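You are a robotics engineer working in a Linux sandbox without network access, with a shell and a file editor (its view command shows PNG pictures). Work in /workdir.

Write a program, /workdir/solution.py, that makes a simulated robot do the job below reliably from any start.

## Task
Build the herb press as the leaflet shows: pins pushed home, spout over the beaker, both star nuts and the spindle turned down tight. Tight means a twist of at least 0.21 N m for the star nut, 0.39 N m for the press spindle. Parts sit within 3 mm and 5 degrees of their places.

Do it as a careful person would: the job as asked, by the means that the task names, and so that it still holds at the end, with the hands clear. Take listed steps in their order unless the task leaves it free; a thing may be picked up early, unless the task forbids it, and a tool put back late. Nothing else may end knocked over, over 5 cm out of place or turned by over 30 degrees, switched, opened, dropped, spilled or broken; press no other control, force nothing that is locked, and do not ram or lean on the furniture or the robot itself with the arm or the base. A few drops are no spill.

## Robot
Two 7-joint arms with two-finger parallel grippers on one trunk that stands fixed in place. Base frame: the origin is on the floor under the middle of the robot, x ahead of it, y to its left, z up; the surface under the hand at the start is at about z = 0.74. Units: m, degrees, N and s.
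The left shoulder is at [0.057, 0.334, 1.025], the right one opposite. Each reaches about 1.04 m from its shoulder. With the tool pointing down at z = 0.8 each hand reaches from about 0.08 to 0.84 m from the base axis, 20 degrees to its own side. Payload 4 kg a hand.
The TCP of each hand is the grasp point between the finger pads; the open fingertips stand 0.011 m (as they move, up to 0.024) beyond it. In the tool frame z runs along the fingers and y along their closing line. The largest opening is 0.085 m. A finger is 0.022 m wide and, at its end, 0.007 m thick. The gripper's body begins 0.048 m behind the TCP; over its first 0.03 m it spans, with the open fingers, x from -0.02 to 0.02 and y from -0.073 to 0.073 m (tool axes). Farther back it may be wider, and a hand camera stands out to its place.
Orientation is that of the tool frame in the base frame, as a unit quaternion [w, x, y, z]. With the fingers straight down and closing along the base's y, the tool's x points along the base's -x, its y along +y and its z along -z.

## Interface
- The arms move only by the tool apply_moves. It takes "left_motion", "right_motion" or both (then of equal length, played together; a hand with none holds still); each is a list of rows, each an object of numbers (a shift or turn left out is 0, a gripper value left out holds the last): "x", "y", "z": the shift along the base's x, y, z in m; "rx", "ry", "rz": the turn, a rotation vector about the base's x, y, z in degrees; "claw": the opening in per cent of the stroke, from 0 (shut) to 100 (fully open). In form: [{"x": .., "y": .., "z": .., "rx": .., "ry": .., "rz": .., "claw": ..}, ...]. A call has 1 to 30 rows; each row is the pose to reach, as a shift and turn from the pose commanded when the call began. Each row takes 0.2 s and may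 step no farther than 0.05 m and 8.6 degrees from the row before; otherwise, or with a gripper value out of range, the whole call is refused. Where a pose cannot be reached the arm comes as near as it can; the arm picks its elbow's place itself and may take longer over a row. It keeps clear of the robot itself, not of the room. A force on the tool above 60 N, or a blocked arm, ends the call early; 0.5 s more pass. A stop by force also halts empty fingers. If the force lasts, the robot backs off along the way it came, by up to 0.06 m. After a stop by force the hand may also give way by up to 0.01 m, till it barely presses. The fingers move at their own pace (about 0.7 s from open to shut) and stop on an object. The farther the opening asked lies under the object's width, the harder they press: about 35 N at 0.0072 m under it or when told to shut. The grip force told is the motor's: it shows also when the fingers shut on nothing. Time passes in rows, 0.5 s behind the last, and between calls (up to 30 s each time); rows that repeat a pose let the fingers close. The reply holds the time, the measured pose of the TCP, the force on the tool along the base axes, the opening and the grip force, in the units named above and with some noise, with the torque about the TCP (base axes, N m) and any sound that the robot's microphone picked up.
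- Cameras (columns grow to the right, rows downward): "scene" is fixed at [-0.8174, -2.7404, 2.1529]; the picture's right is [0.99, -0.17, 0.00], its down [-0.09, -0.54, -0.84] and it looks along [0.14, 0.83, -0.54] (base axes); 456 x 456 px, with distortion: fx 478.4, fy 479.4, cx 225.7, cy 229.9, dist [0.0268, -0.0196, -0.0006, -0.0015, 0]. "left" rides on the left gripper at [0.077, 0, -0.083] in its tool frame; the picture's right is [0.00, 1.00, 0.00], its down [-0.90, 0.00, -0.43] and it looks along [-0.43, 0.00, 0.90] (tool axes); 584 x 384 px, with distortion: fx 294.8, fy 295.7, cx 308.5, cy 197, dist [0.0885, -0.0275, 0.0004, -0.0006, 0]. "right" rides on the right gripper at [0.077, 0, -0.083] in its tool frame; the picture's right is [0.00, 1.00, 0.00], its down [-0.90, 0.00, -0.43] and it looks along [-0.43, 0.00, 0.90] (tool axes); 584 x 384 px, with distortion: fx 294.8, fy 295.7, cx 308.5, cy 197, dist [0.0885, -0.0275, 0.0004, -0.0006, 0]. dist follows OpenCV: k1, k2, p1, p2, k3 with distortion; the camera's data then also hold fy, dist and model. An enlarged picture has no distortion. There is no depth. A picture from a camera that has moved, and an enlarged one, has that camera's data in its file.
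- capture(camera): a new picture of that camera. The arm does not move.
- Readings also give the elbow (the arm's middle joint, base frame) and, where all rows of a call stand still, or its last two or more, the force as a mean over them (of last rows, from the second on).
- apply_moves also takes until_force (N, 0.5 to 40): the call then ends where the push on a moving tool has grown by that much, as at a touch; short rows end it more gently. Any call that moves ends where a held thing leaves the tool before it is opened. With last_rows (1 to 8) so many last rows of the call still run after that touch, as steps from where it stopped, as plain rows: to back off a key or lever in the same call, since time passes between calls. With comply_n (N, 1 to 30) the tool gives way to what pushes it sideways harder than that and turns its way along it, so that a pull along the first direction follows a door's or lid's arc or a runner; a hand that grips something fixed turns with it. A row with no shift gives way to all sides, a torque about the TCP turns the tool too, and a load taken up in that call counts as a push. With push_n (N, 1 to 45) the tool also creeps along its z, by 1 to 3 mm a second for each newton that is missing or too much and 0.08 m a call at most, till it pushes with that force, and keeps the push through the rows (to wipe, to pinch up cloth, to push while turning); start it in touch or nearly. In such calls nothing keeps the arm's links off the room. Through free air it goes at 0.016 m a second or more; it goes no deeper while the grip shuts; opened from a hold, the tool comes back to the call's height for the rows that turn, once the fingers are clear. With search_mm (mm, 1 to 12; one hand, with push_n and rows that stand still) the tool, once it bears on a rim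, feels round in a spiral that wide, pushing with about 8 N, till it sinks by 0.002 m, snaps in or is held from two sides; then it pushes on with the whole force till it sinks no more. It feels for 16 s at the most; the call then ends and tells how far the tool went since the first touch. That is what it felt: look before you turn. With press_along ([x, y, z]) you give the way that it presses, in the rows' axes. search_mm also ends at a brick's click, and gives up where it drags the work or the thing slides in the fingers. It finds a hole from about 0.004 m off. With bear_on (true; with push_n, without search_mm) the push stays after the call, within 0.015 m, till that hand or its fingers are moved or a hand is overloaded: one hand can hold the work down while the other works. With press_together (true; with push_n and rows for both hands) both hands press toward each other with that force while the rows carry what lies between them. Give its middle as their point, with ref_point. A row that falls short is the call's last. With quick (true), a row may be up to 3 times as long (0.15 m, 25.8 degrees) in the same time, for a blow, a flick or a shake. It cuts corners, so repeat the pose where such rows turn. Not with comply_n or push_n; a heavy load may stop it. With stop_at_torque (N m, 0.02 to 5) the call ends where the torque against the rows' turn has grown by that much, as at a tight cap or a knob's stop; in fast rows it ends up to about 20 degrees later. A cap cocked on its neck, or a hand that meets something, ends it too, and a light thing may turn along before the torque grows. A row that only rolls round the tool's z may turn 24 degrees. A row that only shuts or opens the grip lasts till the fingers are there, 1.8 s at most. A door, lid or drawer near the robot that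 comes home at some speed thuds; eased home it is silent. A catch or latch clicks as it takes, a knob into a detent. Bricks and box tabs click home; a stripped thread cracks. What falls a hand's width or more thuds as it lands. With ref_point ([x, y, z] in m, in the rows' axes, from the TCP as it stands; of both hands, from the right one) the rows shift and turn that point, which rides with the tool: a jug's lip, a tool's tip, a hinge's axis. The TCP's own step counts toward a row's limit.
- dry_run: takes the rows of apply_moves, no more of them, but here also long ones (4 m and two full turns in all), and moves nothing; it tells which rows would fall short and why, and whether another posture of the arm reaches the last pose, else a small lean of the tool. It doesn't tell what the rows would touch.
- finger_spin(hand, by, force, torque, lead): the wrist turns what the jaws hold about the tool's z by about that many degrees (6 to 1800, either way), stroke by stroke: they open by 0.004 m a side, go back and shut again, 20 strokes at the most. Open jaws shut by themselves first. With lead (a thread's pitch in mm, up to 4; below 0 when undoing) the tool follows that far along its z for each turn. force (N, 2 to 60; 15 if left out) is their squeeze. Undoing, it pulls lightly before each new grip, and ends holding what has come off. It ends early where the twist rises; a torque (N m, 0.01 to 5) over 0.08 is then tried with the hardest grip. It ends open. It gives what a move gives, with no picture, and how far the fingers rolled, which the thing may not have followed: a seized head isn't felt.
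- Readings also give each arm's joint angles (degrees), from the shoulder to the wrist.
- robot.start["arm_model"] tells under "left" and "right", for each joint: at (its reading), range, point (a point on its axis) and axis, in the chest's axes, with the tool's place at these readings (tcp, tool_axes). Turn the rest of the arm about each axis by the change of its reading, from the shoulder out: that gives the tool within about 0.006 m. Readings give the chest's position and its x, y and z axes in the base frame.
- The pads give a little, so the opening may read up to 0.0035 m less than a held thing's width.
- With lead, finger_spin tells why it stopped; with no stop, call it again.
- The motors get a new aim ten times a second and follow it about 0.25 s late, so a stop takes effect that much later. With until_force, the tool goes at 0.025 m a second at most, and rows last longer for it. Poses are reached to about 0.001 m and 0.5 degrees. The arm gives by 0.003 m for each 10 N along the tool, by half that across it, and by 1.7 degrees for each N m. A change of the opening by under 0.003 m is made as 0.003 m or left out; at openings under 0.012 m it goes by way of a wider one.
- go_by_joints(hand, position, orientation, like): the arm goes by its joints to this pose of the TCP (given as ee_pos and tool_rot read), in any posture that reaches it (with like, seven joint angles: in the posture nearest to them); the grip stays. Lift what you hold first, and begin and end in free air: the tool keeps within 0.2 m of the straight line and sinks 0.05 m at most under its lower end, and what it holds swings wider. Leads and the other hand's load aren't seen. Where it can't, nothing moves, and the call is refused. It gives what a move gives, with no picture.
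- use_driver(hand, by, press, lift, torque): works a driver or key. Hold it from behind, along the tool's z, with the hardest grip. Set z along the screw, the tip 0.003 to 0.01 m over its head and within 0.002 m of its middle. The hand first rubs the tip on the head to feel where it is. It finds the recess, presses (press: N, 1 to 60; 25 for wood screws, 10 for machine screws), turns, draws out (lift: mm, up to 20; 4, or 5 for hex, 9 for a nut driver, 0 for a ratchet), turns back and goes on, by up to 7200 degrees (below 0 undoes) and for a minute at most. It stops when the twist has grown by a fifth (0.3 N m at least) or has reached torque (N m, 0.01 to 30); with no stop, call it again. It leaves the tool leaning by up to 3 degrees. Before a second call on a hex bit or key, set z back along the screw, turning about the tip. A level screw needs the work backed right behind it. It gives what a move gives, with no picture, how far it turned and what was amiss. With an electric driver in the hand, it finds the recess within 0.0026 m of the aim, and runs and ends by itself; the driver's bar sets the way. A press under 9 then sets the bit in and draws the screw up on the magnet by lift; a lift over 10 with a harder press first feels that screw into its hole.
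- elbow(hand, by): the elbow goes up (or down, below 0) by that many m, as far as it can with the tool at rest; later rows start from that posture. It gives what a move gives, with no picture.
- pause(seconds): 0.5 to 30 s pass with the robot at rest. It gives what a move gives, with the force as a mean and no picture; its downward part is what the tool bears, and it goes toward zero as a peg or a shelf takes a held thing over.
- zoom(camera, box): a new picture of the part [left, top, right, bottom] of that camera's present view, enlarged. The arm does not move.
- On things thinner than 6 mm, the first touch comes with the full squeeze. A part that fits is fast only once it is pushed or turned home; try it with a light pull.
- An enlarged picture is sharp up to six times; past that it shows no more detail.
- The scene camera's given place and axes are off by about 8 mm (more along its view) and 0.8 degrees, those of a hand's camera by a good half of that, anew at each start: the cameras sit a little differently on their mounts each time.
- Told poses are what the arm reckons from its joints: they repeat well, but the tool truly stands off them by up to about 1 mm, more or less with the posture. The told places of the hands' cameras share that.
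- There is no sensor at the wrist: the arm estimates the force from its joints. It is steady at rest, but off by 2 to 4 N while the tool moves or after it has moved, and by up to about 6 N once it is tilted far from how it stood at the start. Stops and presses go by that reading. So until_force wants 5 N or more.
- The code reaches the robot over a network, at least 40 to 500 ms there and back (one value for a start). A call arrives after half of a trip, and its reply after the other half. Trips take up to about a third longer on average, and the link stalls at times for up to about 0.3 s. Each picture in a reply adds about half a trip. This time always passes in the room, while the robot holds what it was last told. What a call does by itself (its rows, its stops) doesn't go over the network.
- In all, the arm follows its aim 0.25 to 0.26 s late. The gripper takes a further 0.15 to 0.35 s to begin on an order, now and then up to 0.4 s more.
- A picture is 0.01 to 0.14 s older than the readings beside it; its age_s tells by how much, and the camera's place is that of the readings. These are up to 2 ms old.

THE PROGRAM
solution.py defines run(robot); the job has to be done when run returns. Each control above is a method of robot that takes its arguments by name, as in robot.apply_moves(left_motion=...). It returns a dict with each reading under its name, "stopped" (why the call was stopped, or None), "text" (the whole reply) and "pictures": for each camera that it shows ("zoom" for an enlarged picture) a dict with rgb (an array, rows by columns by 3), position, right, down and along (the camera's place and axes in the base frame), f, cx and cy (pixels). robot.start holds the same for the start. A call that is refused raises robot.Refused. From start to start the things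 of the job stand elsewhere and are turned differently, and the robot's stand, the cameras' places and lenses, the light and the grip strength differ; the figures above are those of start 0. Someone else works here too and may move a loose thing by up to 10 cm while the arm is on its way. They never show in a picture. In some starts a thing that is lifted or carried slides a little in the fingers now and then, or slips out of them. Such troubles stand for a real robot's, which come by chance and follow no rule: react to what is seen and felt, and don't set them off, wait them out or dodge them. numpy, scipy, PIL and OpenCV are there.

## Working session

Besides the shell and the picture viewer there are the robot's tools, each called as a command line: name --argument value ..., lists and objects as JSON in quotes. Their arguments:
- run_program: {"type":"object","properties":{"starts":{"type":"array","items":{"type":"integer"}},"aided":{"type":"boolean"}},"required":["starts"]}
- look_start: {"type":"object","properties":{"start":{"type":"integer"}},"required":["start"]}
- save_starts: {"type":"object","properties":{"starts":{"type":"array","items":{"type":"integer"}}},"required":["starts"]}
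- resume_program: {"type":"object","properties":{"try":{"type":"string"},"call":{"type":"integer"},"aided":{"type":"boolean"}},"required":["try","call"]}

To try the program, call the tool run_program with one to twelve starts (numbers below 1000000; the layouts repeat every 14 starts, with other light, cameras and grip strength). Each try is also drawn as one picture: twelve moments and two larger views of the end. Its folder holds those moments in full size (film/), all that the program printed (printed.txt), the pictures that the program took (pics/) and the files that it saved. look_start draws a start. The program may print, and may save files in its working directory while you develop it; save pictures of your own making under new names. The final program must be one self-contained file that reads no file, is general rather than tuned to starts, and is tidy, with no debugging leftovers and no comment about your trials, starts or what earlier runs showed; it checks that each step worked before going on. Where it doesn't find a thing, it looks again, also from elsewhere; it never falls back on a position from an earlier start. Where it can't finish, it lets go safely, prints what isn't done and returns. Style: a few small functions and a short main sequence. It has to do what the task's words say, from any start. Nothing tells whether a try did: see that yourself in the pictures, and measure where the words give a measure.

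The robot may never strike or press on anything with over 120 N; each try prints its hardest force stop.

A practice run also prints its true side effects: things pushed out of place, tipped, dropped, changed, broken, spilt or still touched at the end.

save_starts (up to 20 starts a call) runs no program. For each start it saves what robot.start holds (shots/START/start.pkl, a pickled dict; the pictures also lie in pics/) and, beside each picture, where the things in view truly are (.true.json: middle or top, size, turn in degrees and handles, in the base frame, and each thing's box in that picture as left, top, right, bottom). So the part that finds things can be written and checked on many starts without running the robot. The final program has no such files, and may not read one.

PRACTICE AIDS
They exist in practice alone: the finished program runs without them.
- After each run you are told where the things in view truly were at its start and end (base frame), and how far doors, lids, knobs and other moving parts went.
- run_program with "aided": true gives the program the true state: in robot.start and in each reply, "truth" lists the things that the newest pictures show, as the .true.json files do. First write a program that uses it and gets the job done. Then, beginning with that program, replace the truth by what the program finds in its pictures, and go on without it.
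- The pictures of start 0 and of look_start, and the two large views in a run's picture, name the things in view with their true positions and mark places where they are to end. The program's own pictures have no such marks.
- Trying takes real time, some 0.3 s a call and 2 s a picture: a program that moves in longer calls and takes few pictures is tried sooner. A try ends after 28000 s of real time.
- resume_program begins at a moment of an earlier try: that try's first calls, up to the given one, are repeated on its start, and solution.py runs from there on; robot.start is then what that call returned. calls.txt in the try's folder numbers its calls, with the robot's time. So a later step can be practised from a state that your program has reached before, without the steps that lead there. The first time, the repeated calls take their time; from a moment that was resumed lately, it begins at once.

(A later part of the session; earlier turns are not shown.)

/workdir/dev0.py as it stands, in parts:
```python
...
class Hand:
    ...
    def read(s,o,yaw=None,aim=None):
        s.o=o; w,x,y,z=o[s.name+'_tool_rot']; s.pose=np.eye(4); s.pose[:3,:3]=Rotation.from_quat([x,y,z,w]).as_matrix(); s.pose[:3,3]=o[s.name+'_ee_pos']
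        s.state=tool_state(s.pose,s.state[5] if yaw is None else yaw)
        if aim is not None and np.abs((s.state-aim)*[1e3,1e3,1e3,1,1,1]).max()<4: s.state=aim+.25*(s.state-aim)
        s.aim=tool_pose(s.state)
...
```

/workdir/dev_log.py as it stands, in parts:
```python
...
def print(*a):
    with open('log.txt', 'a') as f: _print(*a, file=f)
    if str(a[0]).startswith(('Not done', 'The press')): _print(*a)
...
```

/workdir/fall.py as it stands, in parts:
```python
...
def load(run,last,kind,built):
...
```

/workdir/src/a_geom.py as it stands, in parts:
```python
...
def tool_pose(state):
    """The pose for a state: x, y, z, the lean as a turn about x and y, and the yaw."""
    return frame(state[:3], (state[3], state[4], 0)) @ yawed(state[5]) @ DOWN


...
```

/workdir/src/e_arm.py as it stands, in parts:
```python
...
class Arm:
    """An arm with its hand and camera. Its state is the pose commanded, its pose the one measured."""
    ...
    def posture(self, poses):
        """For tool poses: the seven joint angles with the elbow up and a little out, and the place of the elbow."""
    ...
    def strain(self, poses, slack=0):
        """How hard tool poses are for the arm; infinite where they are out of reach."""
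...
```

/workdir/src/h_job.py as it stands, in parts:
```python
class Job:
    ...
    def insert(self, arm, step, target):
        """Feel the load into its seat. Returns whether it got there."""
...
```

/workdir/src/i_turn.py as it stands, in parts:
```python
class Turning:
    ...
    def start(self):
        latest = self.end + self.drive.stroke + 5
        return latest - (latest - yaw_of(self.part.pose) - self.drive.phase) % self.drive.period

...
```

```bash
cd /workdir && cat src/f_find.py src/g_plan.py
```

```text
# Shares of an outline that a picture bears out, and the reach of a narrow fit.
FAINT, SEEN, LIKELY, SURE, PLAIN, NARROW = 0.33, 0.42, 0.6, 0.7, 0.8, 0.0015
PERCHES = range(20, 190, 10)
Match = namedtuple("Match", "share thing tipped")


def sides_of(kind):
    return (0, 90) if SYMMETRY.get(kind) == 180 else [0]


def lowest(thing):
    return thing.skin()[:, 2].min()


def tumbles(kind):
    """Poses of a part that is tipped in every way, with its lowest point at height 0."""
    tipped = [Thing(kind, frame(turn=(0, tilt, 0)) @ yawed(spin)) for tilt in range(0, 181, 12) for spin in sides_of(kind)]
    return [frame(-np.r_[part.centre[:2], lowest(part)]) @ part.pose for part in tipped]


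def lookalikes(thing):
    """The thing in poses that are easily mistaken for its own: end for end, propped up a little, on another side."""
    centre, across = frame(thing.centre), unit(np.cross(UP, thing.pose[:3, 2])) * 0.4 / thing.radius
    twins = [Thing(thing.kind, centre @ yawed(yaw) @ frame(turn=tip * across) @ inverse(centre) @ thing.pose @ yawed(spin))
             for yaw, tip, spin in product((0, 180), (0, 1, -1), sides_of(thing.kind))]
    return [Thing(thing.kind, frame((lowest(thing) - lowest(twin)) * UP) @ twin.pose) for twin in twins]


def best_of(*matches):
    return max(matches, key=lambda match: match.share)


class Levels:
    """The edges in several pictures that are neither known nor in the earlier pictures, laid on levels over a stretch
    of the table and sorted by direction."""

    def __init__(self, pictures, cell, middle=(0.62, 0), half=(0.36, 0.64), known=(), earlier=()):
        self.pictures, self.cell, self.maps = pictures, cell, {}
        axes = [np.arange(m - h, m + h, cell) for m, h in zip(middle, half)]
        self.grid = np.stack(np.meshgrid(*axes, indexing="ij"), axis=-1)
        self.views = [picture.open_view(known) for picture in pictures]
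        self.news = [picture.changes(old) for picture, old in zip(pictures, earlier)] or [np.ones((2, 2))] * len(pictures)

    def level(self, height):
        if height not in self.maps:
            points = np.dstack([self.grid, np.full(self.grid.shape[:2], TABLE + height)])
            total, seen, changed = 0, 0.01, 0
            for picture, view, new in zip(self.pictures, self.views, self.news):
                pixels = picture.project(points)
                image = cv2.GaussianBlur(sample(picture.lab, pixels), (0, 0), 0.7)
                dx, dy = np.gradient(image, axis=(0, 1))
                cosine, sine, energy = ((a * b).sum(axis=2) for a, b in ((dx + dy, dx - dy), (dx, 2 * dy), (dx, dx)))
                energy += (dy * dy).sum(axis=2)
                shown = sample(view, pixels / 4, cv2.BORDER_CONSTANT)
                fresh = shown * sample(new, pixels)
                total += np.array([cosine, sine]) * fresh / (energy + cv2.blur(energy, (7, 7)) + 2)
                seen, changed = seen + shown, changed + fresh
            doubled = np.arange(8) * np.pi / 4
            along = -np.tensordot(np.c_[np.cos(doubled), np.sin(doubled)], total / (seen + 1.5) * changed / seen, 1)
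            self.maps[height] = np.uint8(np.clip(along, 0, 1) * 255)
        return self.maps[height]

    def peaks(self, kind, lie):
        """The poses at which a thing that lies this way fits the edges best, each with its score."""
        points, ways = Thing(kind, lie).edges(50 * UP, 0.002)
        points, ways = apply(lie, points), ways @ lie[:3, :3].T
        usable = np.flatnonzero((np.hypot(*ways.T[:2]) > 0.3) & (points[:, 2] < (0.23 if kind in GRIPS else 0.1)))
        chosen = usable[np.linspace(0, len(usable) - 1, 80).astype(int)]
        points, ways = points[chosen], ways[chosen]
        maps = [self.level(round(z / 0.004) * 0.004) for z in points[:, 2]]
        best, yaws = np.zeros(self.grid.shape[:2], np.uint16), np.zeros(self.grid.shape[:2])
        for yaw in np.arange(0, 360, np.degrees(1.5 * self.cell / np.hypot(*points.T[:2]).max())):
            shifts = np.rint(apply(yawed(yaw), points)[:, :2] / self.cell).astype(int) @ [best.shape[1], 1]
            sorts = np.rint((bearing_of(ways) + yaw) / 22.5).astype(int) % 8
            score = np.zeros_like(best)
            for level, sort, shift in zip(maps, sorts, shifts):
                score += np.roll(level[sort], -shift)
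            yaws[score > best] = yaw
            best = np.maximum(best, score)
        peaks = np.argwhere((best == ndimage.maximum_filter(best, 9)) & (best > best.max() / 3))
        return [(best[i, j], yawed(yaws[i, j], (*self.grid[i, j], TABLE)) @ lie) for i, j in peaks]

    def likely_poses(self, kind, lies):
        """The best poses for a thing that lies in one of these ways, the likeliest first."""
        peaks = sorted((peak for lie in lies for peak in self.peaks(kind, lie)), key=lambda peak: peak[0], reverse=True)
        return [pose for _, pose in peaks[:300]]


class Scene:
    """The things on the table. Those that make up the press have their seats on the base."""

    def __init__(self):
        self.base = Thing("base", np.eye(4))
        self.things, self.seats, self.built, self.handled = [self.base], {self.base: np.eye(4)}, [], None
        self.first_pictures, self.first_things = [], []

    def of_kind(self, kind):
        return [thing for thing in self.things if thing.kind == kind]

    def without(self, *things):
        return [thing for thing in self.things if thing not in things]

    def candidates(self, kind, levels, changes):
        """Sources of poses for such a thing, the usual ones first: the levels to search with the ways to lie there, or
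        None with fixed poses. With each: whether the thing may be tipped, and the share that makes it needless."""
        holder, slots = SLOTS.get(kind, (None, ()))
        places = [thing.pose @ slot for thing in self.of_kind(holder) for slot in slots]
        yield None, places + [thing.pose for thing in self.first_things if thing.kind == kind], False, SURE
        if self.first_things and kind in GRIPS:
            yield changes, lies_of(kind), False, PLAIN
            if self.handled and self.handled.kind == kind:
                yield None, [self.handled.pose, self.seat(STEPS[len(self.built)])], True, PLAIN
            for lies, heights, enough in ((tumbles(kind), (0, 10), PLAIN), (lies_of(kind), PERCHES, SURE),
                                          (tumbles(kind), PERCHES, LIKELY)):
                yield changes, [along_z(height) @ lie for height in heights for lie in lies], True, enough
        for lie in lies_of(kind):
            yield levels, [lie], False, LIKELY if kind in SLOTS else SURE

    def possible(self, thing, in_holder, doubt):
        """Whether a thing can rest so: on the table or on something, and not inside either."""
        alike = self.of_kind(thing.kind)
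        gaps = lowest(thing) - TABLE, thing.gap(alike if in_holder else self.things)
        return (-doubt < min(gaps) and (in_holder or min(gaps) < 1.5 * doubt)
                and all(np.linalg.norm(thing.centre - other.centre) > 0.01 for other in alike))

    def locate(self, thing, pictures, reach=0.004, spins=(0,), tipped=False):
        """Slide a loose thing onto its edges; one that may be tipped moves freely. Returns the share that is seen of it."""
        results, start, others = [], thing.pose, self.without(thing)
        least = max(20, *(min(1.5, len(pictures)) * len(Outline(thing, picture, others).points) for picture in pictures))
        spread = [4] * 6 if tipped else (3, 3, 0, 0, 0, 4 * (45 < tilt_of(start) < 135))
        for spin in spins:
            thing.pose = start @ yawed(spin)
            plays = [Play([thing], (0, 0, 0, 0, 0, 4 * (thing.kind not in TURNED))), Play([thing], spread, frame(thing.centre))]
            results.append((*fit([thing], pictures, plays, others, [NARROW], *[[reach], [2 * reach]][:1 + tipped], least=least), thing.pose))
        share, thing.pose = max(results, key=lambda result: result[0])
        return share

    def track(self, part, hand, own, side):
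        """Follow a part that may have slid down or swung between the fingers; the side view may be a little off."""
        start, view, tool, others = part.pose, side.pose, hand.pose, self.without(part)
        count = sum(len(Outline(part, picture, others).points) for picture in (own, side))
        [still] = fit([part], [own, side], [Play([side], (2, 2, 2, 0, 0, 0))], others, [0.004])
        results, down = [(max(still + 0.1, 0.55), start)], tool[:3, :3] @ unit(tool[2, :3] * [-1, 0, -1]) / 1000
        plays = [Play([part], (3, 0.7, 3, 0.5, 5, 0.5), tool), Play([side], (0, 2, 0, 0, 0, 0), tool)]
        for swing in (0, 12, -12, 24, -24):
            for drop in range(0, 42, 6):
                restore({side: view, part: frame(drop * down) @ tool @ frame(turn=(0, swing, 0)) @ inverse(tool) @ start})
                if part.gap([hand]) < 0.002:
                    results.append((*fit([part], [own, side], plays, others, [0.004], least=count), part.pose))
            share, part.pose = max(results, key=lambda result: result[0])
            if share > PLAIN:
                break

    def prospects(self, kind, poses, in_holder):
        """Things at those of the poses that are nearly possible, no more than two at a place and tilt."""
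        tries = Counter()
        for thing in (Thing(kind, pose) for pose in poses):
            key = (*np.rint(thing.centre[:2] / 0.04), tilt_of(thing.pose) // 61)
            if len(tries) < 14 and tries.get(key) != 2 and self.possible(thing, in_holder, 0.01):
                tries[key] += 1
                yield thing

    def rate(self, thing, levels, in_holder, tipped):
        """Fit a thing. Returns the share that is seen of it, less for an unusual tilt and 0 if it cannot rest so."""
        share = self.locate(thing, levels.pictures, 1.6 * levels.cell, SPINS.get(thing.kind, [0])[:3], tipped)
        share -= tipped * (0.05 + np.abs(tilt_of(thing.pose) - tilt_of(np.array(lies_of(thing.kind)))).min() / 1800)
        return Match(share * self.possible(thing, in_holder, 0.005), thing, tipped)

    def find(self, kind, levels, changes):
        """The best match for one more thing of this kind, or None."""
        best = Match(SEEN, None, False)
        for source, poses, tipped, enough in self.candidates(kind, levels, changes):
            if best.share > enough:
                continue
            before = best
            for thing in self.prospects(kind, source.likely_poses(kind, poses) if source else poses, not source):
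                best = best_of(best, self.rate(thing, levels, not source, tipped))
                if best.share > max(enough, SURE):
                    break
            while source is changes and max(before.share + 0.02, 0.52) < best.share < PLAIN:
                before = best
                best = best_of(best, *(self.rate(thing, changes, False, True) for thing in lookalikes(best.thing)))
        if best.thing:
            self.locate(best.thing, levels.pictures, 1.6 * levels.cell, SPINS.get(kind, [0]), best.tipped)
        return best.thing

    def search(self, pictures):
        """Keep the loose things that are still in their places; find the others anew, and the one last handled."""
        self.things = [thing for thing in self.things
                       if thing in self.seats or thing is not self.handled and self.locate(thing, pictures) > LIKELY]
        moved = [thing for thing in self.things if thing.kind == "leaflet"
                 or all(np.abs(thing.pose - old.pose)[:3, 3].max() > 0.003 for old in self.first_things)]
        around = Levels(pictures, 0.002, self.base.place + [0.04, 0, 0], known=self.things)
        changes = Levels(pictures, 0.003, self.base.place + [0.04, 0, 0], known=moved, earlier=self.first_pictures)
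        behind = Levels(pictures, 0.005, self.base.place + [0.38, 0, 0], (0.28, 0.5))
        for kind in SHAPES:
            for _ in range(NEEDED[kind] - len(self.of_kind(kind))):
                self.things += filter(None, [self.find(kind, behind if kind == "leaflet" else around, changes)])
        if not self.first_things and len(self.things) == sum(NEEDED.values()):
            self.first_pictures, self.first_things = pictures, [Thing(thing.kind, thing.pose) for thing in self.things]

    def fit_press(self, pictures, plays, loose=(), reach=0.003):
        """Fit the press, and any loose things with it. Returns for each the share of its outline that is seen."""
        level = yawed(yaw_of(self.base.pose), (*self.base.place[:2], TABLE))
        for thing, seat in self.seats.items():
            thing.pose = level @ seat
        things = [*self.seats, *loose]
        plays = [Play([thing], (0.5, 0.5, 0.3, 0.5, 0.5, 0.5)) for thing in self.built] + plays
        plays.append(Play(self.seats, (5, 5, 0, 0, 0, 2), self.base.pose))
        tries = [[first] * len(self.seats) + [reach] * len(loose) for first in (NARROW, reach)]
        return dict(zip(things, fit(things, pictures, plays, self.without(*things), *tries)))

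    def find_press(self, pictures):
        """Find the base, where it was or elsewhere. Returns the share that is seen of it."""
        results = []
        for self.base.pose in [self.base.pose] + Levels(pictures, 0.005).likely_poses("base", [STANDING])[:2]:
            results.append((self.fit_press(pictures, [], reach=0.01)[self.base], {t: t.pose for t in self.seats}))
        share, poses = max(results, key=lambda result: result[0])
        restore(poses)
        return share

    def seat(self, step):
        """The seat for a step, over the parts that carry it as they now stand."""
        seat = step.seat.copy()
        hosts = [inverse(self.base.pose) @ self.built[index].pose for index in step.hosts if index < len(self.built)]
        tops = [apply(host, (0, 0, seat[2, 3] - host[2, 3]))[:2] for host in hosts]
        if tops:
            seat[:2, 3] = np.mean(tops, axis=0)
        if len(tops) == 2:
            seat = seat @ yawed(bearing_of(tops[0] - tops[1]) - 90)
        return self.base.pose @ seat

    def task(self, step):
        """The poses that the part of a step may take in its seat, and the height over them to which it is carried."""
        return np.array([self.seat(step) @ yawed(spin) for spin in step.spins]), step.entry + HOVER


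Plan = namedtuple("Plan", "cost arm part grip grasp target")
BACK_OFF, LIFT, HOVER, GAP = 70, 45, 12, 12
NO_LOAD = np.zeros((0, 3))
PULLS = ((0, 0), (0.06, 0), (0.12, 0), (0.2, 0), (0, 0.08), (0.06, 0.15), (-0.08, 0))


@lru_cache(None)
def hand_skin(opening):
    """Points on the fingers, and on the rest of the hand."""
    solids = gripper(round(min(opening, 85)))
    return np.vstack([s.skin(0.005) for s in solids[:8]]), np.vstack([s.skin(0.009) for s in solids[8:]])


def room(pose, opening, things, load=NO_LOAD):
    """How far a hand at this pose, with its load, stays from the things; its body wants 3 mm more."""
    fingers, body = (apply(pose, points) for points in hand_skin(opening))
    tips = np.vstack([fingers, apply(pose, load)])
    if min(tips[:, 2].min(), body[:, 2].min() - 0.003) < TABLE + 0.0012:
        return -1
    low, high = np.minimum(tips.min(axis=0), body.min(axis=0)) - 0.02, np.maximum(tips.max(axis=0), body.max(axis=0)) + 0.02
    near = [t for t in things if np.linalg.norm(t.centre - np.clip(t.centre, low, high)) < t.radius]
    return min([0.017] + [min(t.distance(tips), t.distance(body) - 0.003) for t in near])


@lru_cache(None)
def grasps(kind, skews):
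    """The ways to hold a part: each grip with the tool's pose on the part, and a cost for holding it less deep."""
    ways = [(grip, yawed(bearing) @ posed(grip.point, (grip.skew + skew, lean, 0)) @ yawed(flip) @ DOWN
             @ along_z(grip.depth - less - fingertip(grip.width)), grip.cost + 0.2 * less + abs(skew))
            for grip in GRIPS[kind] for bearing, flip, less, skew in product(grip.bearings, (0, 180), (0, 2, 4), skews)
            for lean in sorted({s * lean for s in SIDES for lean in grip.leans}) if less < grip.depth]
    grips, poses, costs = zip(*ways)
    return grips, np.array(poses), np.array(costs)


def effort(arm, poses, grasp_poses, raised):
    """The cost of each grasp on a part at each pose, if the hand must also get away from there, with and without it."""
    at = poses[:, None] @ grasp_poses
    tilt, costs = 180 - tilt_of(at), np.full(at.shape[:2], np.inf)
    i, j = np.nonzero(tilt < 67)
    strains = [arm.strain(p) for p in (at[i, j], raised[i] @ grasp_poses[j], at[i, j] @ along_z(-BACK_OFF))]
    costs[i, j] = np.max(strains, axis=0) + (tilt[i, j] / 20) ** 2
    return costs


def repeats(arm, poses):
    """How often the arm has already tried to grip at about each of these tool poses."""
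    return sum((np.abs(poses - tried) * [1, 1, 1, 15]).max(axis=(1, 2)) < 0.35 for tried in arm.tried)


def choose(arms, part, targets, entry, things, skews=(0,)):
    """The easiest way to take the part and bring it to one of the target poses, or None."""
    grips, poses, costs = grasps(part.kind, skews)
    targets, others, known = np.reshape(targets, (-1, 4, 4)), [t for t in things if t is not part], {}

    def crowding(pose, grasp, width, lifted):
        key = (np.round(pose @ grasp, 3) + 0.0).tobytes(), width
        if key not in known:
            around = [*others, Thing(part.kind, pose)]
            checks = [(pose @ grasp @ along_z(-back), width + GAP, around) for back in (0, BACK_OFF, 20, 45)]
            least = np.inf
            for check in checks + [(pose @ grasp, width, others), (lifted @ grasp, width, others)]:
                least = min(least, room(*check)) if least > 0.001 else 0
            known[key] = 8 * max(0, 1 - least / 0.01) ** 2 if least > 0.001 else np.inf
        return known[key]

    def feasible():
        """Plans without a collision at either end, the cheapest first."""
        waiting = []
        for index in np.argsort(totals, axis=None)[:np.isfinite(totals).sum()]:
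            a, t, g = np.unravel_index(index, totals.shape)
            while waiting and waiting[0].cost <= totals[a, t, g]:
                yield waiting.pop(0)
            total = totals[a, t, g] + crowding(part.pose, poses[g], grips[g].width, lifted)
            if total < np.inf:
                total += crowding(targets[t], poses[g], grips[g].width, entries[t])
            if total < np.inf:
                insort(waiting, Plan(total, arms[a], part, grips[g], poses[g], targets[t]), key=lambda plan: plan.cost)
        yield from waiting

    def has_route(plan):
        ends = [plan.arm.state_for(pose @ plan.grasp) for pose in (lifted, plan.target @ along_z(entry))]
        load = apply(inverse(part.pose @ plan.grasp), part.skin())
        return route(plan.arm, *ends, [plan.grip.width], others, load) is not None

    lifted, entries = along_z(LIFT) @ part.pose, targets @ along_z(entry)
    totals = np.array([costs + effort(arm, part.pose[None], poses, lifted[None]) + effort(arm, targets, poses, entries)
                       + 4 * repeats(arm, part.pose @ poses) for arm in arms])
    return next(filter(has_route, islice(feasible(), 25)), None)


def route(arm, start, goal, openings, things, load):
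    """Two states by way of which the hand gets to the goal clear of the things, even if its load sags, or None.
    Between these two the fingers go from the first opening to the last."""
    known = {}

    def free(a, b, margin, widths):
        key = a.tobytes(), b.tobytes()
        if key not in known:
            poses = [tool_pose(state) for state in between(a, b, np.clip(2 * margin, 0.006, 0.015))]
            known[key] = (np.isfinite(arm.strain(np.array(poses), 0.06)).all()
                          and all(room(p, w, things, load) > margin for p in poses[::4] + poses for w in set(widths)))
        return known[key]

    def margin_at(state, width):
        gap = room(tool_pose(state), width, things, load)
        return min(gap - min(0.3 * abs(gap) + 0.0005, 0.0025), 0.015), [width]

    def via(state, height, pull):
        return np.r_[state[0] - pull[0], state[1] + arm.side * pull[1], max(state[2], height), state[3:]]

    leaving, arriving = margin_at(start, openings[0]), margin_at(goal, openings[-1])
    heights = np.arange(max(0 if len(load) else 0.92, min(start[2], goal[2])), 1.15, 0.03)
    ways = [np.array([start, via(start, height, out), via(goal, height, back), goal])
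            for height, out, back in product(heights, PULLS, PULLS)]
    ways.sort(key=lambda way: np.linalg.norm(np.diff(way[:, :3], axis=0), axis=1).sum())
    sag = np.r_[0.02 * UP, 0, 0, 0] * bool(len(load))
    return next((way[1:3] for way in ways if free(*way[2:], *arriving) and free(*way[:2], *leaving)
                 and free(*way[1:3], 0.015, openings) and free(*way[1:3] - sag, 0.004, openings)), None)


def free_spots(part, lie, things):
    """Poses beside the first of the things, the base, at which the part has room all round if it lies this way."""
    shape, others = Thing(part.kind, lie), [thing for thing in things if thing is not part]
    skin, to_origin = shape.skin(0.012), frame(shape.centre * [-1, -1, 0])
    moves = [yawed(yaw, things[0].place + [x, y, 0]) @ to_origin
             for x, y, yaw in product(np.arange(-0.19, 0.1, 0.05), np.arange(-0.48, 0.5, 0.06), range(0, 360, 30))]
    return np.array([move @ lie for move in moves if all(t.distance(apply(move, skin), 0.03) > 0.025 for t in others)])


def choose_detour(arm, part, targets, entry, now, later):
    """A plan that lays the part down where it can be taken well when things stand as they will later, or None."""
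    (_, poses, costs), others = grasps(part.kind, (0,)), [thing for thing in later if thing is not part]
    twins = np.array([yawed(spin) for spin in range(0, 360, SYMMETRY.get(part.kind, 60))])
    first = costs + effort(arm, part.pose @ twins, poses, along_z(LIFT) @ part.pose @ twins).min(axis=0)
    last = costs + effort(arm, targets, poses, targets @ along_z(entry)).min(axis=0)
    for lie in lies_of(part.kind)[:2]:
        spots = free_spots(part, lie, now + later)
        there = effort(arm, spots, poses, along_z(LIFT) @ spots)
        totals = np.minimum((first + there).min(axis=1), 50) + (there + last).min(axis=1)
        good = (spot for spot in spots[np.argsort(totals)[:30]] if choose([arm], Thing(part.kind, spot), targets, entry, others))
        if plan := choose([arm], part, [spot @ twins for spot in islice(good, 8)], 0, now, (0, 5, -5, 10, -10, 15, -15)):
            return plan
    return None


def cheapest(plans):
    return min(filter(None, plans), key=lambda plan: plan.cost, default=None)
```

```bash
cd /workdir && cat src/h_job.py src/i_turn.py
```

```text
class Job:
    """The two arms at work: one takes and fits a part while the other watches the press from the side."""

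    def __init__(self, robot):
        self.arms, self.scene = [Arm(robot, "left", 1), Arm(robot, "right", -1)], Scene()
        self.calibrated = False

    def other(self, arm):
        return self.arms[arm is self.arms[0]]

    def approach(self, arm, goal, opening=None):
        """Take the hand, with what it holds, by a free way to where it can go straight to the goal."""
        things = [*self.scene.without(arm.load), self.other(arm).hand]
        load = apply(inverse(arm.pose), arm.load.skin()) if arm.load else NO_LOAD
        way = route(arm, arm.state, goal, [round(arm.opening), opening or round(arm.opening)], things, load)
        if way is None:
            raise Failed(f"there is no free way for the {arm.name} hand")
        arm.travel(way[0], step=0.012)
        arm.cruise(way[1], opening)

    def bring(self, arm, goal, opening):
        self.approach(arm, goal, opening)
        if arm.feel(tool_pose(goal), 0.005, 15):
            raise Failed(f"the {arm.name} hand met something on its way")

    def carry(self, arm, pose):
        """Bring the load to a pose; the way is planned anew when it has slid in the fingers or touched something."""
        for _ in range(4):
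            self.approach(arm, arm.state_for(pose @ arm.grasp))
            if not (self.follow(arm) or arm.feel(pose @ arm.grasp, 0.005, 12)):
                return
        raise Failed(f"the {arm.load.kind} cannot be brought to its place")

    def park(self, arm):
        """Bring the hand to the side of the press, out of the other's way and with the press in view."""
        point = self.scene.base.place + 0.11 * UP
        goal = arm.facing(point, 0.47, 290 - arm.side * bearing_of(point - arm.shoulder), 25, -70 * arm.side, 35)
        if np.abs(goal - arm.state)[:3].max() > 0.015:
            self.bring(arm, goal, 85)
            arm.settle_elbow()

    def retire(self, arm):
        """Bring the hand high up on its own side; if no way is known, it first goes straight up as far as it can."""
        home = np.array([0.45, 0.42 * arm.side, 1.1, 0, 0, 180 * arm.side])
        try:
            self.bring(arm, home, 85)
        except Failed:
            with suppress(Failed):
                arm.travel(np.r_[arm.state[:2], 1.1, arm.state[3:]], step=0.012)
            arm.cruise(home, 85)
        arm.settle_elbow()

    def survey(self, shift):
        """Go over the table with both cameras and find the base. Returns the pictures."""
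        pictures = []
        for arm in sorted(self.arms, key=lambda arm: arm.side * arm.state[1], reverse=True):
            self.retire(arm)
        for arm in self.arms:
            for x, y in ((0.38, 0.22), (0.47, 0.07), (0.68, 0.1), (0.68, 0.42), (0.47, 0.36), (0.38, 0.48)):
                arm.cruise(np.array([x - shift, arm.side * (y + shift), 1.1, 0, -25, 180 * arm.side]))
                pictures.append(arm.look(screens=[self.other(arm).hand]))
        if self.scene.find_press(pictures) < SEEN / 2:
            raise Failed("the base is not seen")
        for arm in self.arms:
            arm.middle = self.scene.base.place[1]
        return pictures

    def calibrate(self, pictures):
        """Learn how the cameras sit on the hands, from views of the base with the hands turned this way and that."""
        point = self.scene.base.place + [-0.03, 0, 0.02]
        for arm in self.arms:
            home, views = arm.state, []
            for roll, lean in ((70, 25), (180, 35), (180, 15), (280, 25)):
                arm.cruise(arm.facing(point, 0.36, roll, lean))
                views.append(arm.look(point, 0.28, [self.other(arm).hand]))
            arm.cruise(home)
            views += [picture for picture in pictures if picture.arm is arm]
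            for reach in (0.012, 0.004, 0.002):
                share = self.scene.fit_press(views, [Play(views, (5, 5, 5, 0.7, 0.7, 0.7))], reach=reach)[self.scene.base]
            if share < SEEN:
                raise Failed("the base is not seen")
            arm.mount = inverse(views[0].tool) @ views[0].pose
        self.calibrated = True

    def take_stock(self, shift):
        """Find out afresh where everything is, from viewpoints shifted by so much."""
        pictures = self.survey(shift)
        if not self.calibrated:
            self.calibrate(pictures)
        self.scene.search(pictures)

    def confirm(self, arm, part):
        """Look at a loose part and bring its pose up to date."""
        picture = arm.look(part.centre, min(np.ptp(part.skin(), axis=0).max() + 0.06, 0.2), [self.other(arm).hand])
        if self.scene.locate(part, [picture]) < FAINT:
            raise Failed(f"the {part.kind} is not where it was")

    def follow(self, arm):
        """Look how the load sits in the fingers. Returns whether it has slid."""
        part, watcher = arm.load, self.other(arm)
        own, side = arm.look(screens=[watcher.hand]), watcher.look(part.centre, 2 * part.radius + 0.08, [arm.hand])
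        before = part.skin()
        self.scene.track(part, arm.hand, own, side)
        arm.grasp = inverse(part.pose) @ arm.pose
        return np.linalg.norm(part.skin() - before, axis=1).mean() > 0.004

    def observe(self, arm, part, spread, axes=None):
        """Look at the part and the press with both cameras; the part may be off by the spread."""
        point, watcher = part.place + 0.01 * UP, self.other(arm)
        own, side = arm.look(point, 0.17, [watcher.hand]), watcher.look(point, 0.2, [arm.hand])
        plays = [Play([part], spread, axes), Play([side], (1, 1, 1, 0.15, 0.15, 0.15)),
                 Play([own, part] if arm.load else [own], (0.6, 0.6, 0.6, 0.12, 0.12, 0.12), arm.pose)]
        shares = self.scene.fit_press([own, side], plays, [part] * (part not in self.scene.seats), 0.004)
        if arm.load and shares[part] < LIKELY and self.follow(arm):
            return self.observe(arm, part, spread, axes)
        if min(shares[part], max(shares[thing] for thing in self.scene.seats)) < SEEN:
            raise Failed(f"the {part.kind} or the press is not where it should be")
        error = own.tool @ arm.mount @ inverse(own.pose)
        for thing in shares:
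            thing.pose = error @ thing.pose
        if arm.load:
            arm.grasp = inverse(part.pose) @ arm.pose

    def take(self, plan, way=UP, lift=LIFT / 1000):
        """Grip the part and draw it out by so much, also if it slides in the fingers."""
        arm, part, grip = plan.arm, plan.part, plan.grip
        arm.tried.append(part.pose @ plan.grasp)
        self.scene.handled = part
        self.park(self.other(arm))
        self.bring(arm, arm.state_for(part.pose @ plan.grasp @ along_z(-BACK_OFF)), grip.width + GAP)
        for back in (30, 0):
            self.confirm(arm, part)
            if arm.feel(part.pose @ plan.grasp @ along_z(-back), 0.004, 10):
                raise Failed(f"the hand met something on its way to the {part.kind}")
        arm.grip(grip.squeeze)
        if not -3.5 < arm.opening - grip.width < 4.5:
            raise Failed(f"the fingers missed the {part.kind}")
        self.confirm(arm, part)
        arm.hold(part, grip.squeeze)
        level = (part.skin() @ way).min() + lift
        for _ in range(4):
            stuck = arm.feel(frame((level - (part.skin() @ way).min()) * way) @ arm.pose, 0.005, 15)
            if not (self.follow(arm) or stuck):
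                return
        raise Failed(f"the {part.kind} does not come free")

    def let_go(self, arm):
        arm.load = None
        arm.grip(arm.opening + GAP)
        arm.feel(arm.pose @ along_z(-20), 0.005, 12)
        arm.travel(tool_state(arm.pose @ along_z(20 - BACK_OFF), arm.state[5]), step=0.01)

    def lay_down(self, arm, target):
        self.carry(arm, along_z(LIFT) @ target)
        arm.feel(along_z(-4) @ target @ arm.grasp)
        if arm.load.place[2] > target[2, 3] + 0.02:
            arm.press(-UP, 8, search_mm=3)
        self.let_go(arm)

    def align(self, arm, step, spin, height):
        """Bring the load to this height in front of its seat, by sight. Returns the seat."""
        for _ in range(4):
            self.observe(arm, arm.load, (3, 0.3, 3, 0.5, 5, 0.5), arm.pose)
            target = self.scene.seat(step) @ spin
            miss = inverse(target @ along_z(height)) @ arm.load.pose
            arm.feel(target @ along_z(height) @ arm.grasp, 0.004, 12)
            if np.linalg.norm(miss[:3, 3] * [1, 1, 0.3]) < 0.0015 and tilt_of(miss) < 1.2:
                break
        return target

    def insert(self, arm, step, target):
        """Feel the load into its seat. Returns whether it got there."""
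        def height():
            return apply(inverse(target), arm.load.place)[2] * 1000

        doubt = max(3, step.entry / 5)
        arm.feel(target @ along_z(-doubt - 1) @ arm.grasp)
        if height() > (35 if step.kind == "pin" else doubt):
            arm.press(-target[:3, 2], 8, search_mm=3)
        before = 36
        while step.kind == "pin" and height() < before - 1:
            before = height()
            arm.press(-target[:3, 2], 16)
        return abs(height()) < doubt

    def detour(self, part, step, now, later):
        return cheapest(choose_detour(arm, part, *self.scene.task(step), now, later) for arm in self.arms)

    def relocate(self, plan):
        self.take(plan)
        self.lay_down(plan.arm, plan.target)
        plan.part.pose = plan.target
        self.confirm(plan.arm, plan.part)

    def prepare(self):
        """Go through the steps in thought, and move now what would be hard to get at once the press has risen."""
        later = list(self.scene.things)
        if missing := NEEDED - Counter(thing.kind for thing in later):
            raise Failed("not seen: " + ", ".join(missing))
        for step in STEPS:
            parts = [part for part in self.scene.of_kind(step.kind) if part in later]
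            plan = cheapest(choose(self.arms, part, *self.scene.task(step), later) for part in parts)
            if not plan and step.kind not in SLOTS:
                early, late = (self.detour(parts[0], step, now, later) for now in (self.scene.things, later))
                if early and (not late or early.cost < late.cost - 1):
                    self.relocate(early)
            later[later.index(plan.part if plan else parts[0])] = Thing(step.kind, self.scene.seat(step))

    def plan(self, step):
        """The best way to bring a part for this step to its seat; a part that lies badly is laid down anew first."""
        things = self.scene.things
        parts = [part for part in self.scene.of_kind(step.kind) if part not in self.scene.seats]
        if not parts:
            raise Failed(f"no loose {step.kind} is seen")
        for last_try in (False, True):
            if plan := cheapest(choose(self.arms, part, *self.scene.task(step), things) for part in parts):
                return plan
            if not last_try and (plan := cheapest(self.detour(part, step, things, things) for part in parts)):
                self.relocate(plan)
        self.scene.handled = parts[-1]
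        raise Failed(f"no hand can take the {step.kind} as it lies")

    def mount(self, step):
        """Take the part for a step, put it into its seat and see that it sits there."""
        plan = self.plan(step)
        arm, part, spin = plan.arm, plan.part, inverse(self.scene.seat(step)) @ plan.target
        off = apply(inverse(plan.target), part.place)
        if np.hypot(*off[:2]) < 0.012 and -0.02 < off[2] < step.entry / 1000:
            self.take(plan, plan.target[:3, 2], step.entry / 1000 - off[2])
        else:
            self.take(plan)
        self.carry(arm, plan.target @ along_z(step.entry + HOVER))
        for height in step.entry + HOVER + np.array([0, 8, -6, 4]):
            target = self.align(arm, step, spin, height)
            if self.insert(arm, step, target):
                break
            arm.feel(target @ along_z(step.entry + HOVER) @ arm.grasp, 0.004, 15)
        else:
            raise Failed(f"the {step.kind} does not go into its seat")
        self.let_go(arm)
        self.observe(arm, part, (2, 2, 2, 2, 2, 5))
        miss = inverse(self.scene.seat(step)) @ part.pose
        if np.linalg.norm(miss[:3, 3]) > 0.003 or tilt_of(miss) > 5:
            raise Failed(f"the {step.kind} does not sit in its seat")
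        self.scene.seats[part] = inverse(self.scene.base.pose) @ part.pose
        self.scene.built.append(part)

    def clear(self):
        """After trouble: put back what a hand holds, open the fingers and draw the hands back."""
        for arm in self.arms:
            with suppress(Failed):
                if arm.load:
                    self.lay_down(arm, arm.origin)
            with suppress(Failed):
                if arm.load:
                    arm.feel(frame((TABLE - lowest(arm.load)) * UP) @ arm.pose, 0.004)
                if arm.load or room(arm.pose, round(arm.opening), self.scene.things) < 0.01:
                    self.let_go(arm)


class Turning:
    """A hand that turns a nut or the spindle down, stroke by stroke, leaning no more than its reach asks."""

    def __init__(self, arm, part, lean):
        self.arm, self.part, self.lean, self.drive = arm, part, lean, DRIVES[part.kind]
        self.heading, self.width = bearing_of(part.place - arm.shoulder), self.drive.opening
        self.end = self.heading + (150 if self.drive.lift else 180) * arm.side - self.drive.stroke / 2

    def pose(self, yaw, lift=0):
        """The tool's pose at this yaw; where the fingers grip the part, their lean goes round with it."""
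        drive, heading = self.drive, self.heading if self.drive.lift else yaw - 180
        return (yawed(heading, self.part.place + (drive.height + lift) / 1000 * UP) @ frame(turn=(0, -self.lean, 0))
                @ yawed(yaw - heading) @ DOWN @ along_z(drive.depth - fingertip(drive.squeeze or 29)))

    def states(self, first, last, step=8, lift=0):
        yaws = np.linspace(first, last, int(abs(last - first) / step) + 2)
        return [tool_state(self.pose(yaw, lift), yaw) for yaw in yaws]

    def cost(self):
        poses = [self.pose(self.end + turn, lift) for turn in range(0, self.drive.stroke, 15) for lift in (0, 40)]
        return self.arm.strain(np.array(poses)).max() + (self.lean / 12) ** 2

    def start(self):
        latest = self.end + self.drive.stroke + 5
        return latest - (latest - yaw_of(self.part.pose) - self.drive.phase) % self.drive.period

    def wedged(self):
        """Whether the part resists so much that its corners force the gripping fingers apart."""
        return not self.drive.lift and self.arm.opening > self.width + 1.2

    def wring(self):
        """Turn on in small steps while the part resists. Returns whether the twist grows as at a tight thread."""
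        arm, twists = self.arm, [0]
        while arm.state[5] > self.end - 16 and (len(twists) < 12 or len(twists) < 60 and np.mean(twists[-6:]) > 0.22):
            yaw = arm.state[5] - 0.8
            arm.go(*[tool_state(self.pose(yaw), yaw)] * 3)
            twists.append(arm.moment[2])
            if min(twists[-1], max(twists[-2], twists[-1] - 0.3)) > self.drive.twist or self.wedged():
                return True
        return False

    def stroke(self, floor):
        """One stroke, slow near the floor of the thread. Returns whether the part is tight."""
        arm, part, drive, tight = self.arm, self.part, self.drive, False
        if not drive.lift:
            arm.grip(drive.squeeze)
            self.width = arm.opening
        while not tight and (yaw := arm.state[5]) > self.end + 2:
            step = 2 if part.place[2] < floor + 0.002 else 7
            states = self.states(yaw, max(yaw - 18 * step, self.end), step)[1:]
            if arm.go(*states, turn=8.5, stop_at_torque=drive.stop) or arm.moment[2] > drive.stop or self.wedged():
                tight = self.wring()
            part.pose = frame(-drive.pitch / 1000 * UP * (yaw - arm.state[5]) / 360) @ part.pose
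        part.pose = yawed(arm.state[5] + drive.slack - drive.phase, np.r_[part.place[:2], max(part.place[2], floor)])
        return tight

    def free(self):
        """Take the fingers off the part."""
        yaw = self.arm.state[5] + (self.drive.slack or 3)
        self.arm.travel(*self.states(self.arm.state[5], yaw)[1:])
        self.arm.grip(self.drive.opening)
        self.arm.travel(tool_state(self.pose(yaw, self.drive.lift), yaw), step=0.012)

    def engage(self):
        """Roll back for a new stroke and set the fingers on the part."""
        self.arm.travel(*self.states(self.arm.state[5], self.start(), 7, self.drive.lift)[1:])
        if self.arm.feel(self.pose(self.start()), 0.005, 10):
            raise Failed(f"the fingers do not get round the {self.part.kind}")


def tighten(job, step):
    scene, part = job.scene, job.scene.built[-1]
    turning = min((Turning(arm, part, lean) for arm in job.arms for lean in (0, 6, 12, 18, 25)), key=Turning.cost)
    arm, drive = turning.arm, turning.drive
    job.park(job.other(arm))
    job.bring(arm, tool_state(turning.pose(turning.start(), 40), turning.start()), drive.opening)
    job.observe(arm, part, (1, 1, 1, 1, 1, 5))
    floor = scene.seat(step)[2, 3] - step.thread / 1000
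    for _ in range(int((step.thread / drive.pitch + 3) * 360 / (drive.stroke - drive.slack))):
        turning.engage()
        tight = turning.stroke(floor)
        scene.seats[part] = inverse(scene.base.pose) @ part.pose
        turning.free()
        if tight:
            break
    arm.travel(tool_state(turning.pose(arm.state[5], 40), arm.state[5]), step=0.01)
    job.observe(arm, part, (1, 1, 4, 1, 1, 5))
    scene.seats[part] = inverse(scene.base.pose) @ part.pose
    if not tight or part.place[2] > floor + 0.002:
        raise Failed(f"the {part.kind} is not turned down tight")


def persist(job, action, *arguments):
    """Try an action; after trouble, clear the hands, look over the table again and try anew. Returns whether it worked."""
    for attempt, shift in enumerate((0, 0, 0.02, -0.02, 0.04, 0, -0.04)):
        try:
            if attempt or not job.calibrated:
                job.take_stock(shift)
            action(job, *arguments)
            return True
        except (Failed, job.arms[0].robot.Refused) as trouble:
            print(f"Trouble: {trouble}.")
            job.clear()
    return False


def run(robot):
    job = Job(robot)
    persist(job, Job.prepare)
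    for number, step in enumerate(STEPS):
        if not (persist(job, Job.mount, step) and (not step.thread or persist(job, tighten, step))):
            print("Not done:", ", ".join(left.kind for left in STEPS[number:]))
            break
    else:
        print("The press is built; the nuts and the spindle are tight.")
    for arm in job.arms:
        with suppress(Failed):
            job.park(arm)
```

```bash
cd /workdir && cat dev_log.py && ls runs | tail -12 && grep -n -i "wring\|tight\|wedge" runs/045_start106/log.txt | head -40
```

```text
# ---- development only: saves every picture and fit, logs calls
import pickle as _pickle, time as _time, traceback as _tb
np.set_printoptions(precision=2, suppress=True, linewidth=200)
_S = dict(n=0, t=0, calls=0, fits=0, truth=None, el=[9, -9])
_KIND={'steel upright':'upright','locking pin':'pin','small beaker':'beaker','juice pan':'pan','perforated basket':'basket','pressure plate':'plate','press crossbar':'crossbar','star nut':'nut','press spindle':'spindle','drilled rest':'rest','herb press base':'base','pin cradle':'cradle','leaflet':'leaflet'}
_print = print
def print(*a):
    with open('log.txt', 'a') as f: _print(*a, file=f)
    if str(a[0]).startswith(('Not done', 'The press')): _print(*a)
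def _log(*a): print('[c%d t%d p%d]' % (_S['calls'], _S['t'], _S['n'] - 1), *a)
class _Robot:
    def __init__(s, r): s.r = r; s.start = r.start; s.Refused = r.Refused
    def __getattr__(s, n):
        def f(**k):
            _S['calls'] += 1
            try: o = getattr(s.r, n)(**k)
            except s.r.Refused as e: _log('REFUSED', n, str(e)[:150]); raise
            _S['t'] = o.get('time', _S['t']); _S['last'] = o
            if n == 'apply_moves': _S['M'] = _S.get('M', [])[-20:] + [(o['left_moment'][2], o['right_moment'][2])]
            if n != 'zoom': _S['joints'] = [o.get(h + '_joint angles') for h in ('left', 'right')]
            opts = {a: b for a, b in k.items() if 'motion' not in a and a != 'press_along'}
            if o.get('stopped') and not ('until_force' in k and 'as much as was asked' in o['stopped']): _log('stop', opts, str(o['stopped'])[:20 if 'as much as was asked' in o['stopped'] else 250])
            elif 'search_mm' in k: _log('search', [l for l in o['text'].split('\n') if not l.startswith(('left_', 'right_', 'time', 'chest'))])
            for key in o:
                if 'sound' in key and o[key]: _log('SOUND', o[key])
            if 'back' in o['text'].split('time:')[0]: _log('TEXT', o['text'].split('time:')[0][:300])
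            if 'left_elbow' in o:
                _S['el'] = [min(_S['el'][0], o['left_elbow'][1], -o['right_elbow'][1]), max(_S['el'][1], o['left_elbow'][1], -o['right_elbow'][1])]
                for h in ('left', 'right'):
                    j = o[h + '_joint angles']
                    if h + '_motion' in k and (abs(j[6]) > 173 or abs(j[4]) > 150 or not 5 < j[5] < 115 or j[3] > 143.5): _log('JOINTS', h, j)
            return o
        return f
_look = Arm.look
def _saved_look(self, *a, **k):
    p = _look(self, *a, **k); o = _S['last']
    d = dict(o['pictures']['zoom']); d.update(tool=self.pose, mount=self.mount, hand=self.name, width=self.opening / 1000,
        screens=[(t.pose, round(t.solids[0].pose[1, 3] * 2000 - 7)) for t in p.screens], truth=o.get('truth'))
    p.number = _S['n']; _pickle.dump(d, open(f"p{_S['n']:03d}.pkl", 'wb')); _S['n'] += 1
    return p
Arm.look = _saved_look
_fit = fit
def fit(things, pictures, plays, others, *reach, **k):
    before = [(t.kind, t.pose) for t in things]; pb = [p.pose for p in pictures]
    out = _fit(things, pictures, plays, others, *reach, **k)
    if not _S.get('tracking'): _S['shares'] = dict(zip(things, out))
    if len(pictures) < 3 and (len(pictures) == 1 or len(things) > 1):
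        ix = {m: ('t', things.index(m)) if m in things else ('p', pictures.index(m)) for pl in plays for m in pl.axes}
        _pickle.dump(dict(before=before, after=[(t.kind, t.pose) for t in things], others=[(t.kind, t.pose) for t in others], shares=out, reach=reach,
            plays=[(pl.spread, [(ix[m], ax) for m, ax in pl.axes.items()]) for pl in plays],
            pics=[(p.number, b, p.pose) for p, b in zip(pictures, pb)]), open(f"f{pictures[0].number:03d}.pkl", 'wb'))
    return out
def _d(a, b): m = inverse(a) @ b; return np.r_[m[:3, 3] * 1000, turn_of(m)].round(1)
def _wrap(cls, name, after):
    old = getattr(cls, name)
    def new(self, *a, **k):
        pre = [x.pose for x in a if isinstance(x, Thing)]; t0 = _time.process_time()
        try: out = old(self, *a, **k)
        except Failed as e: _log('FAILED in', name, ':', e, {t.kind: round(float(s), 2) for t, s in _S.get('shares', {}).items()} if name in ('observe', 'confirm') else ''); raise
        after(self, out, pre, _time.process_time() - t0, *a); return out
    setattr(cls, name, new)
_wrap(Job, 'confirm', lambda j, o, pre, dt, arm, part: _log(' confirm %.2f' % _S['shares'][part], _d(pre[0], part.pose), 'w%.1f' % arm.opening))
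_wrap(Job, 'observe', lambda j, o, pre, dt, arm, part, *a: _log(' observe %.2f base %.2f' % (_S['shares'].get(part, 0), _S['shares'].get(j.scene.base, 0)), _d(pre[0], part.pose), 'base', j.scene.base.place[:2] * 1000, round(yaw_of(j.scene.base.pose), 2)))
_wrap(Job, 'plan', lambda j, o, pre, dt, step: _log('PLAN', step.kind, o.arm.name, 'w', o.grip.width, o.part.place[:2] * 1000, o.arm.state_for(o.part.pose @ o.grasp)[3:].round(), o.arm.state_for(o.target @ o.grasp)[3:].round(), 'cost %.1f cpu %.1f' % (o.cost, dt)))
_wrap(Job, 'insert', lambda j, o, pre, dt, arm, step, target: _log(' insert', o, _d(target, arm.load.pose), 'F', arm.force))
_wrap(Job, 'mount', lambda j, o, pre, dt, step: _log('SEATED', step.kind, _d(j.scene.base.pose @ step.seat, j.scene.built[-1].pose), 'cpu %.0f' % dt))
_wrap(Job, 'calibrate', lambda j, o, pre, dt, *a: _log('mounts', [np.r_[a.mount[:3, 3] * 1000, turn_of(a.mount)] for a in j.arms], _S['shares'].values()))
_wrap(Scene, 'search', lambda s, o, pre, dt, *a: _log('found %.0fs' % dt, ' '.join('%s(%d,%d)' % (t.kind, *(t.place[:2] * 1000)) for t in s.things if t not in s.built)))
_wrap(Turning, 'wring', lambda t, o, pre, dt: _log(' wring', o, t.part.kind, ' '.join('%.2f' % m[t.arm.side < 0] for m in _S['M'][-8:]), 'w %.1f' % t.arm.opening))
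_wrap(Turning, 'stroke', lambda t, o, pre, dt, floor: o and _log('TIGHT', t.part.kind, t.arm.name, 'lean', t.lean, 'over floor %.1f' % ((t.part.place[2] - floor) * 1000)))
_wrap(Job, 'relocate', lambda j, o, pre, dt, plan: _log('RELOCATED', plan.part.kind, plan.arm.origin[:2, 3] * 1000, '->', plan.part.place[:2] * 1000, 'cost %.1f' % plan.cost))
_go = Arm.go
def _logged_go(self, *a, **k):
    load = self.load
    try: return _go(self, *a, **k)
    except Failed as e:
        if load and not self.load: _log('SLIP', load.kind, 'at', (load.place * 1000).round(), 'from', (self.origin[:3, 3] * 1000).round(), 'w %.1f' % self.opening, 't since lift %.0f' % (_S['t'] - _S.get('lift', 0)))
        raise
Arm.go = _logged_go
_wrap(Arm, 'hold', lambda a, o, pre, dt, *r: _S.update(lift=_S['t']))
_track = Scene.track
def track(s, part, hand, *pictures):
    before = part.pose; tool = hand.pose; _S['tracking'] = 1; _track(s, part, hand, *pictures); out = part.pose is not before; _S['tracking'] = 0
    _pickle.dump(dict(kind=part.kind, before=before, after=part.pose, tool=tool, others=[(t.kind, t.pose) for t in s.without(part)], pics=[p.number for p in pictures]), open(f"t{pictures[0].number:03d}.pkl", 'wb'))
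    if out: _log('SLID', part.kind, _d(inverse(tool) @ before @ inverse(before) @ tool, inverse(tool) @ part.pose @ inverse(before) @ tool), 't since lift %.0f' % (_S['t'] - _S.get('lift', 0)))
    return out
Scene.track = track
_run = run
def run(robot):
    try: _run(_Robot(robot))
    except Exception: _log(_tb.format_exc()[-900:]); _print('CRASH')
    _log('END elbows', _S['el'], 'cpu %.0f' % _time.process_time())
041_start99
042_start101
043_start104
044_start98
045_start105
045_start106
045_start107
045_start108
045_start109
045_start110
045_start111
045_start116
90:[c732 t1215 p137]  wring True nut 0.31 0.39 0.23 0.31 0.34 0.13 0.28 0.34 w 30.4
91:[c732 t1215 p137] TIGHT nut left lean 6 over floor 0.9
104:[c974 t1664 p154]  wring True nut 0.31 0.27 0.31 0.25 0.28 0.41 0.26 0.29 w 30.7
105:[c974 t1664 p154] TIGHT nut right lean 0 over floor 0.5
137:[c1354 t2385 p212]  wring True spindle 0.64 0.62 0.64 0.60 0.57 0.59 0.89 1.06 w 53.1
138:[c1354 t2385 p212] TIGHT spindle right lean 6 over floor 0.0
141:The press is built; the nuts and the spindle are tight.
```

```bash
cd /workdir && cat > /tmp/elb.py <<'E'
import pickle, numpy as np, sys
sys.path.insert(0,'/workdir')
src=''.join(open(f).read() for f in sorted(__import__('glob').glob('/workdir/src/*.py')))
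exec(src)
class R: pass
r=R(); r.start=pickle.load(open('/workdir/shots/0/start.pkl','rb'))
a=Arm(r,'left',1)
for shift in (0,0.02,0.04,-0.02,-0.04):
  out=[]
  for x,y in ((0.38, 0.22), (0.47, 0.07), (0.68, 0.1), (0.68, 0.42), (0.47, 0.36), (0.38, 0.48),(0.38,0.44),(0.38,0.42)):
    p=tool_pose(np.array([x-shift,y+shift,1.1,0,-25,180]))
    j,e=a.posture(p)
    out.append(f"{e[1]:.3f}/{float(a.strain(p)):.1f}")
  print(shift,out)
E
python3 /tmp/elb.py
```

```text
0 ['0.494/0.0', '0.348/0.0', '0.296/0.1', '0.449/0.0', '0.469/0.0', '0.431/0.0', '0.444/0.0', '0.453/0.0']
0.02 ['0.513/0.0', '0.369/0.0', '0.318/0.0', '0.458/0.0', '0.471/0.0', '0.416/0.0', '0.425/0.0', '0.434/0.0']
0.04 ['0.529/0.1', '0.394/0.0', '0.338/0.0', '0.465/0.0', '0.468/0.0', '0.401/0.0', '0.405/0.0', '0.411/0.0']
-0.02 ['0.473/0.0', '0.327/0.0', '0.272/0.4', '0.439/0.0', '0.463/0.0', '0.445/0.0', '0.458/0.0', '0.466/0.0']
-0.04 ['0.451/0.0', '0.305/0.0', '0.245/1.0', '0.427/0.1', '0.453/0.0', '0.456/0.0', '0.468/0.0', '0.474/0.0']
```

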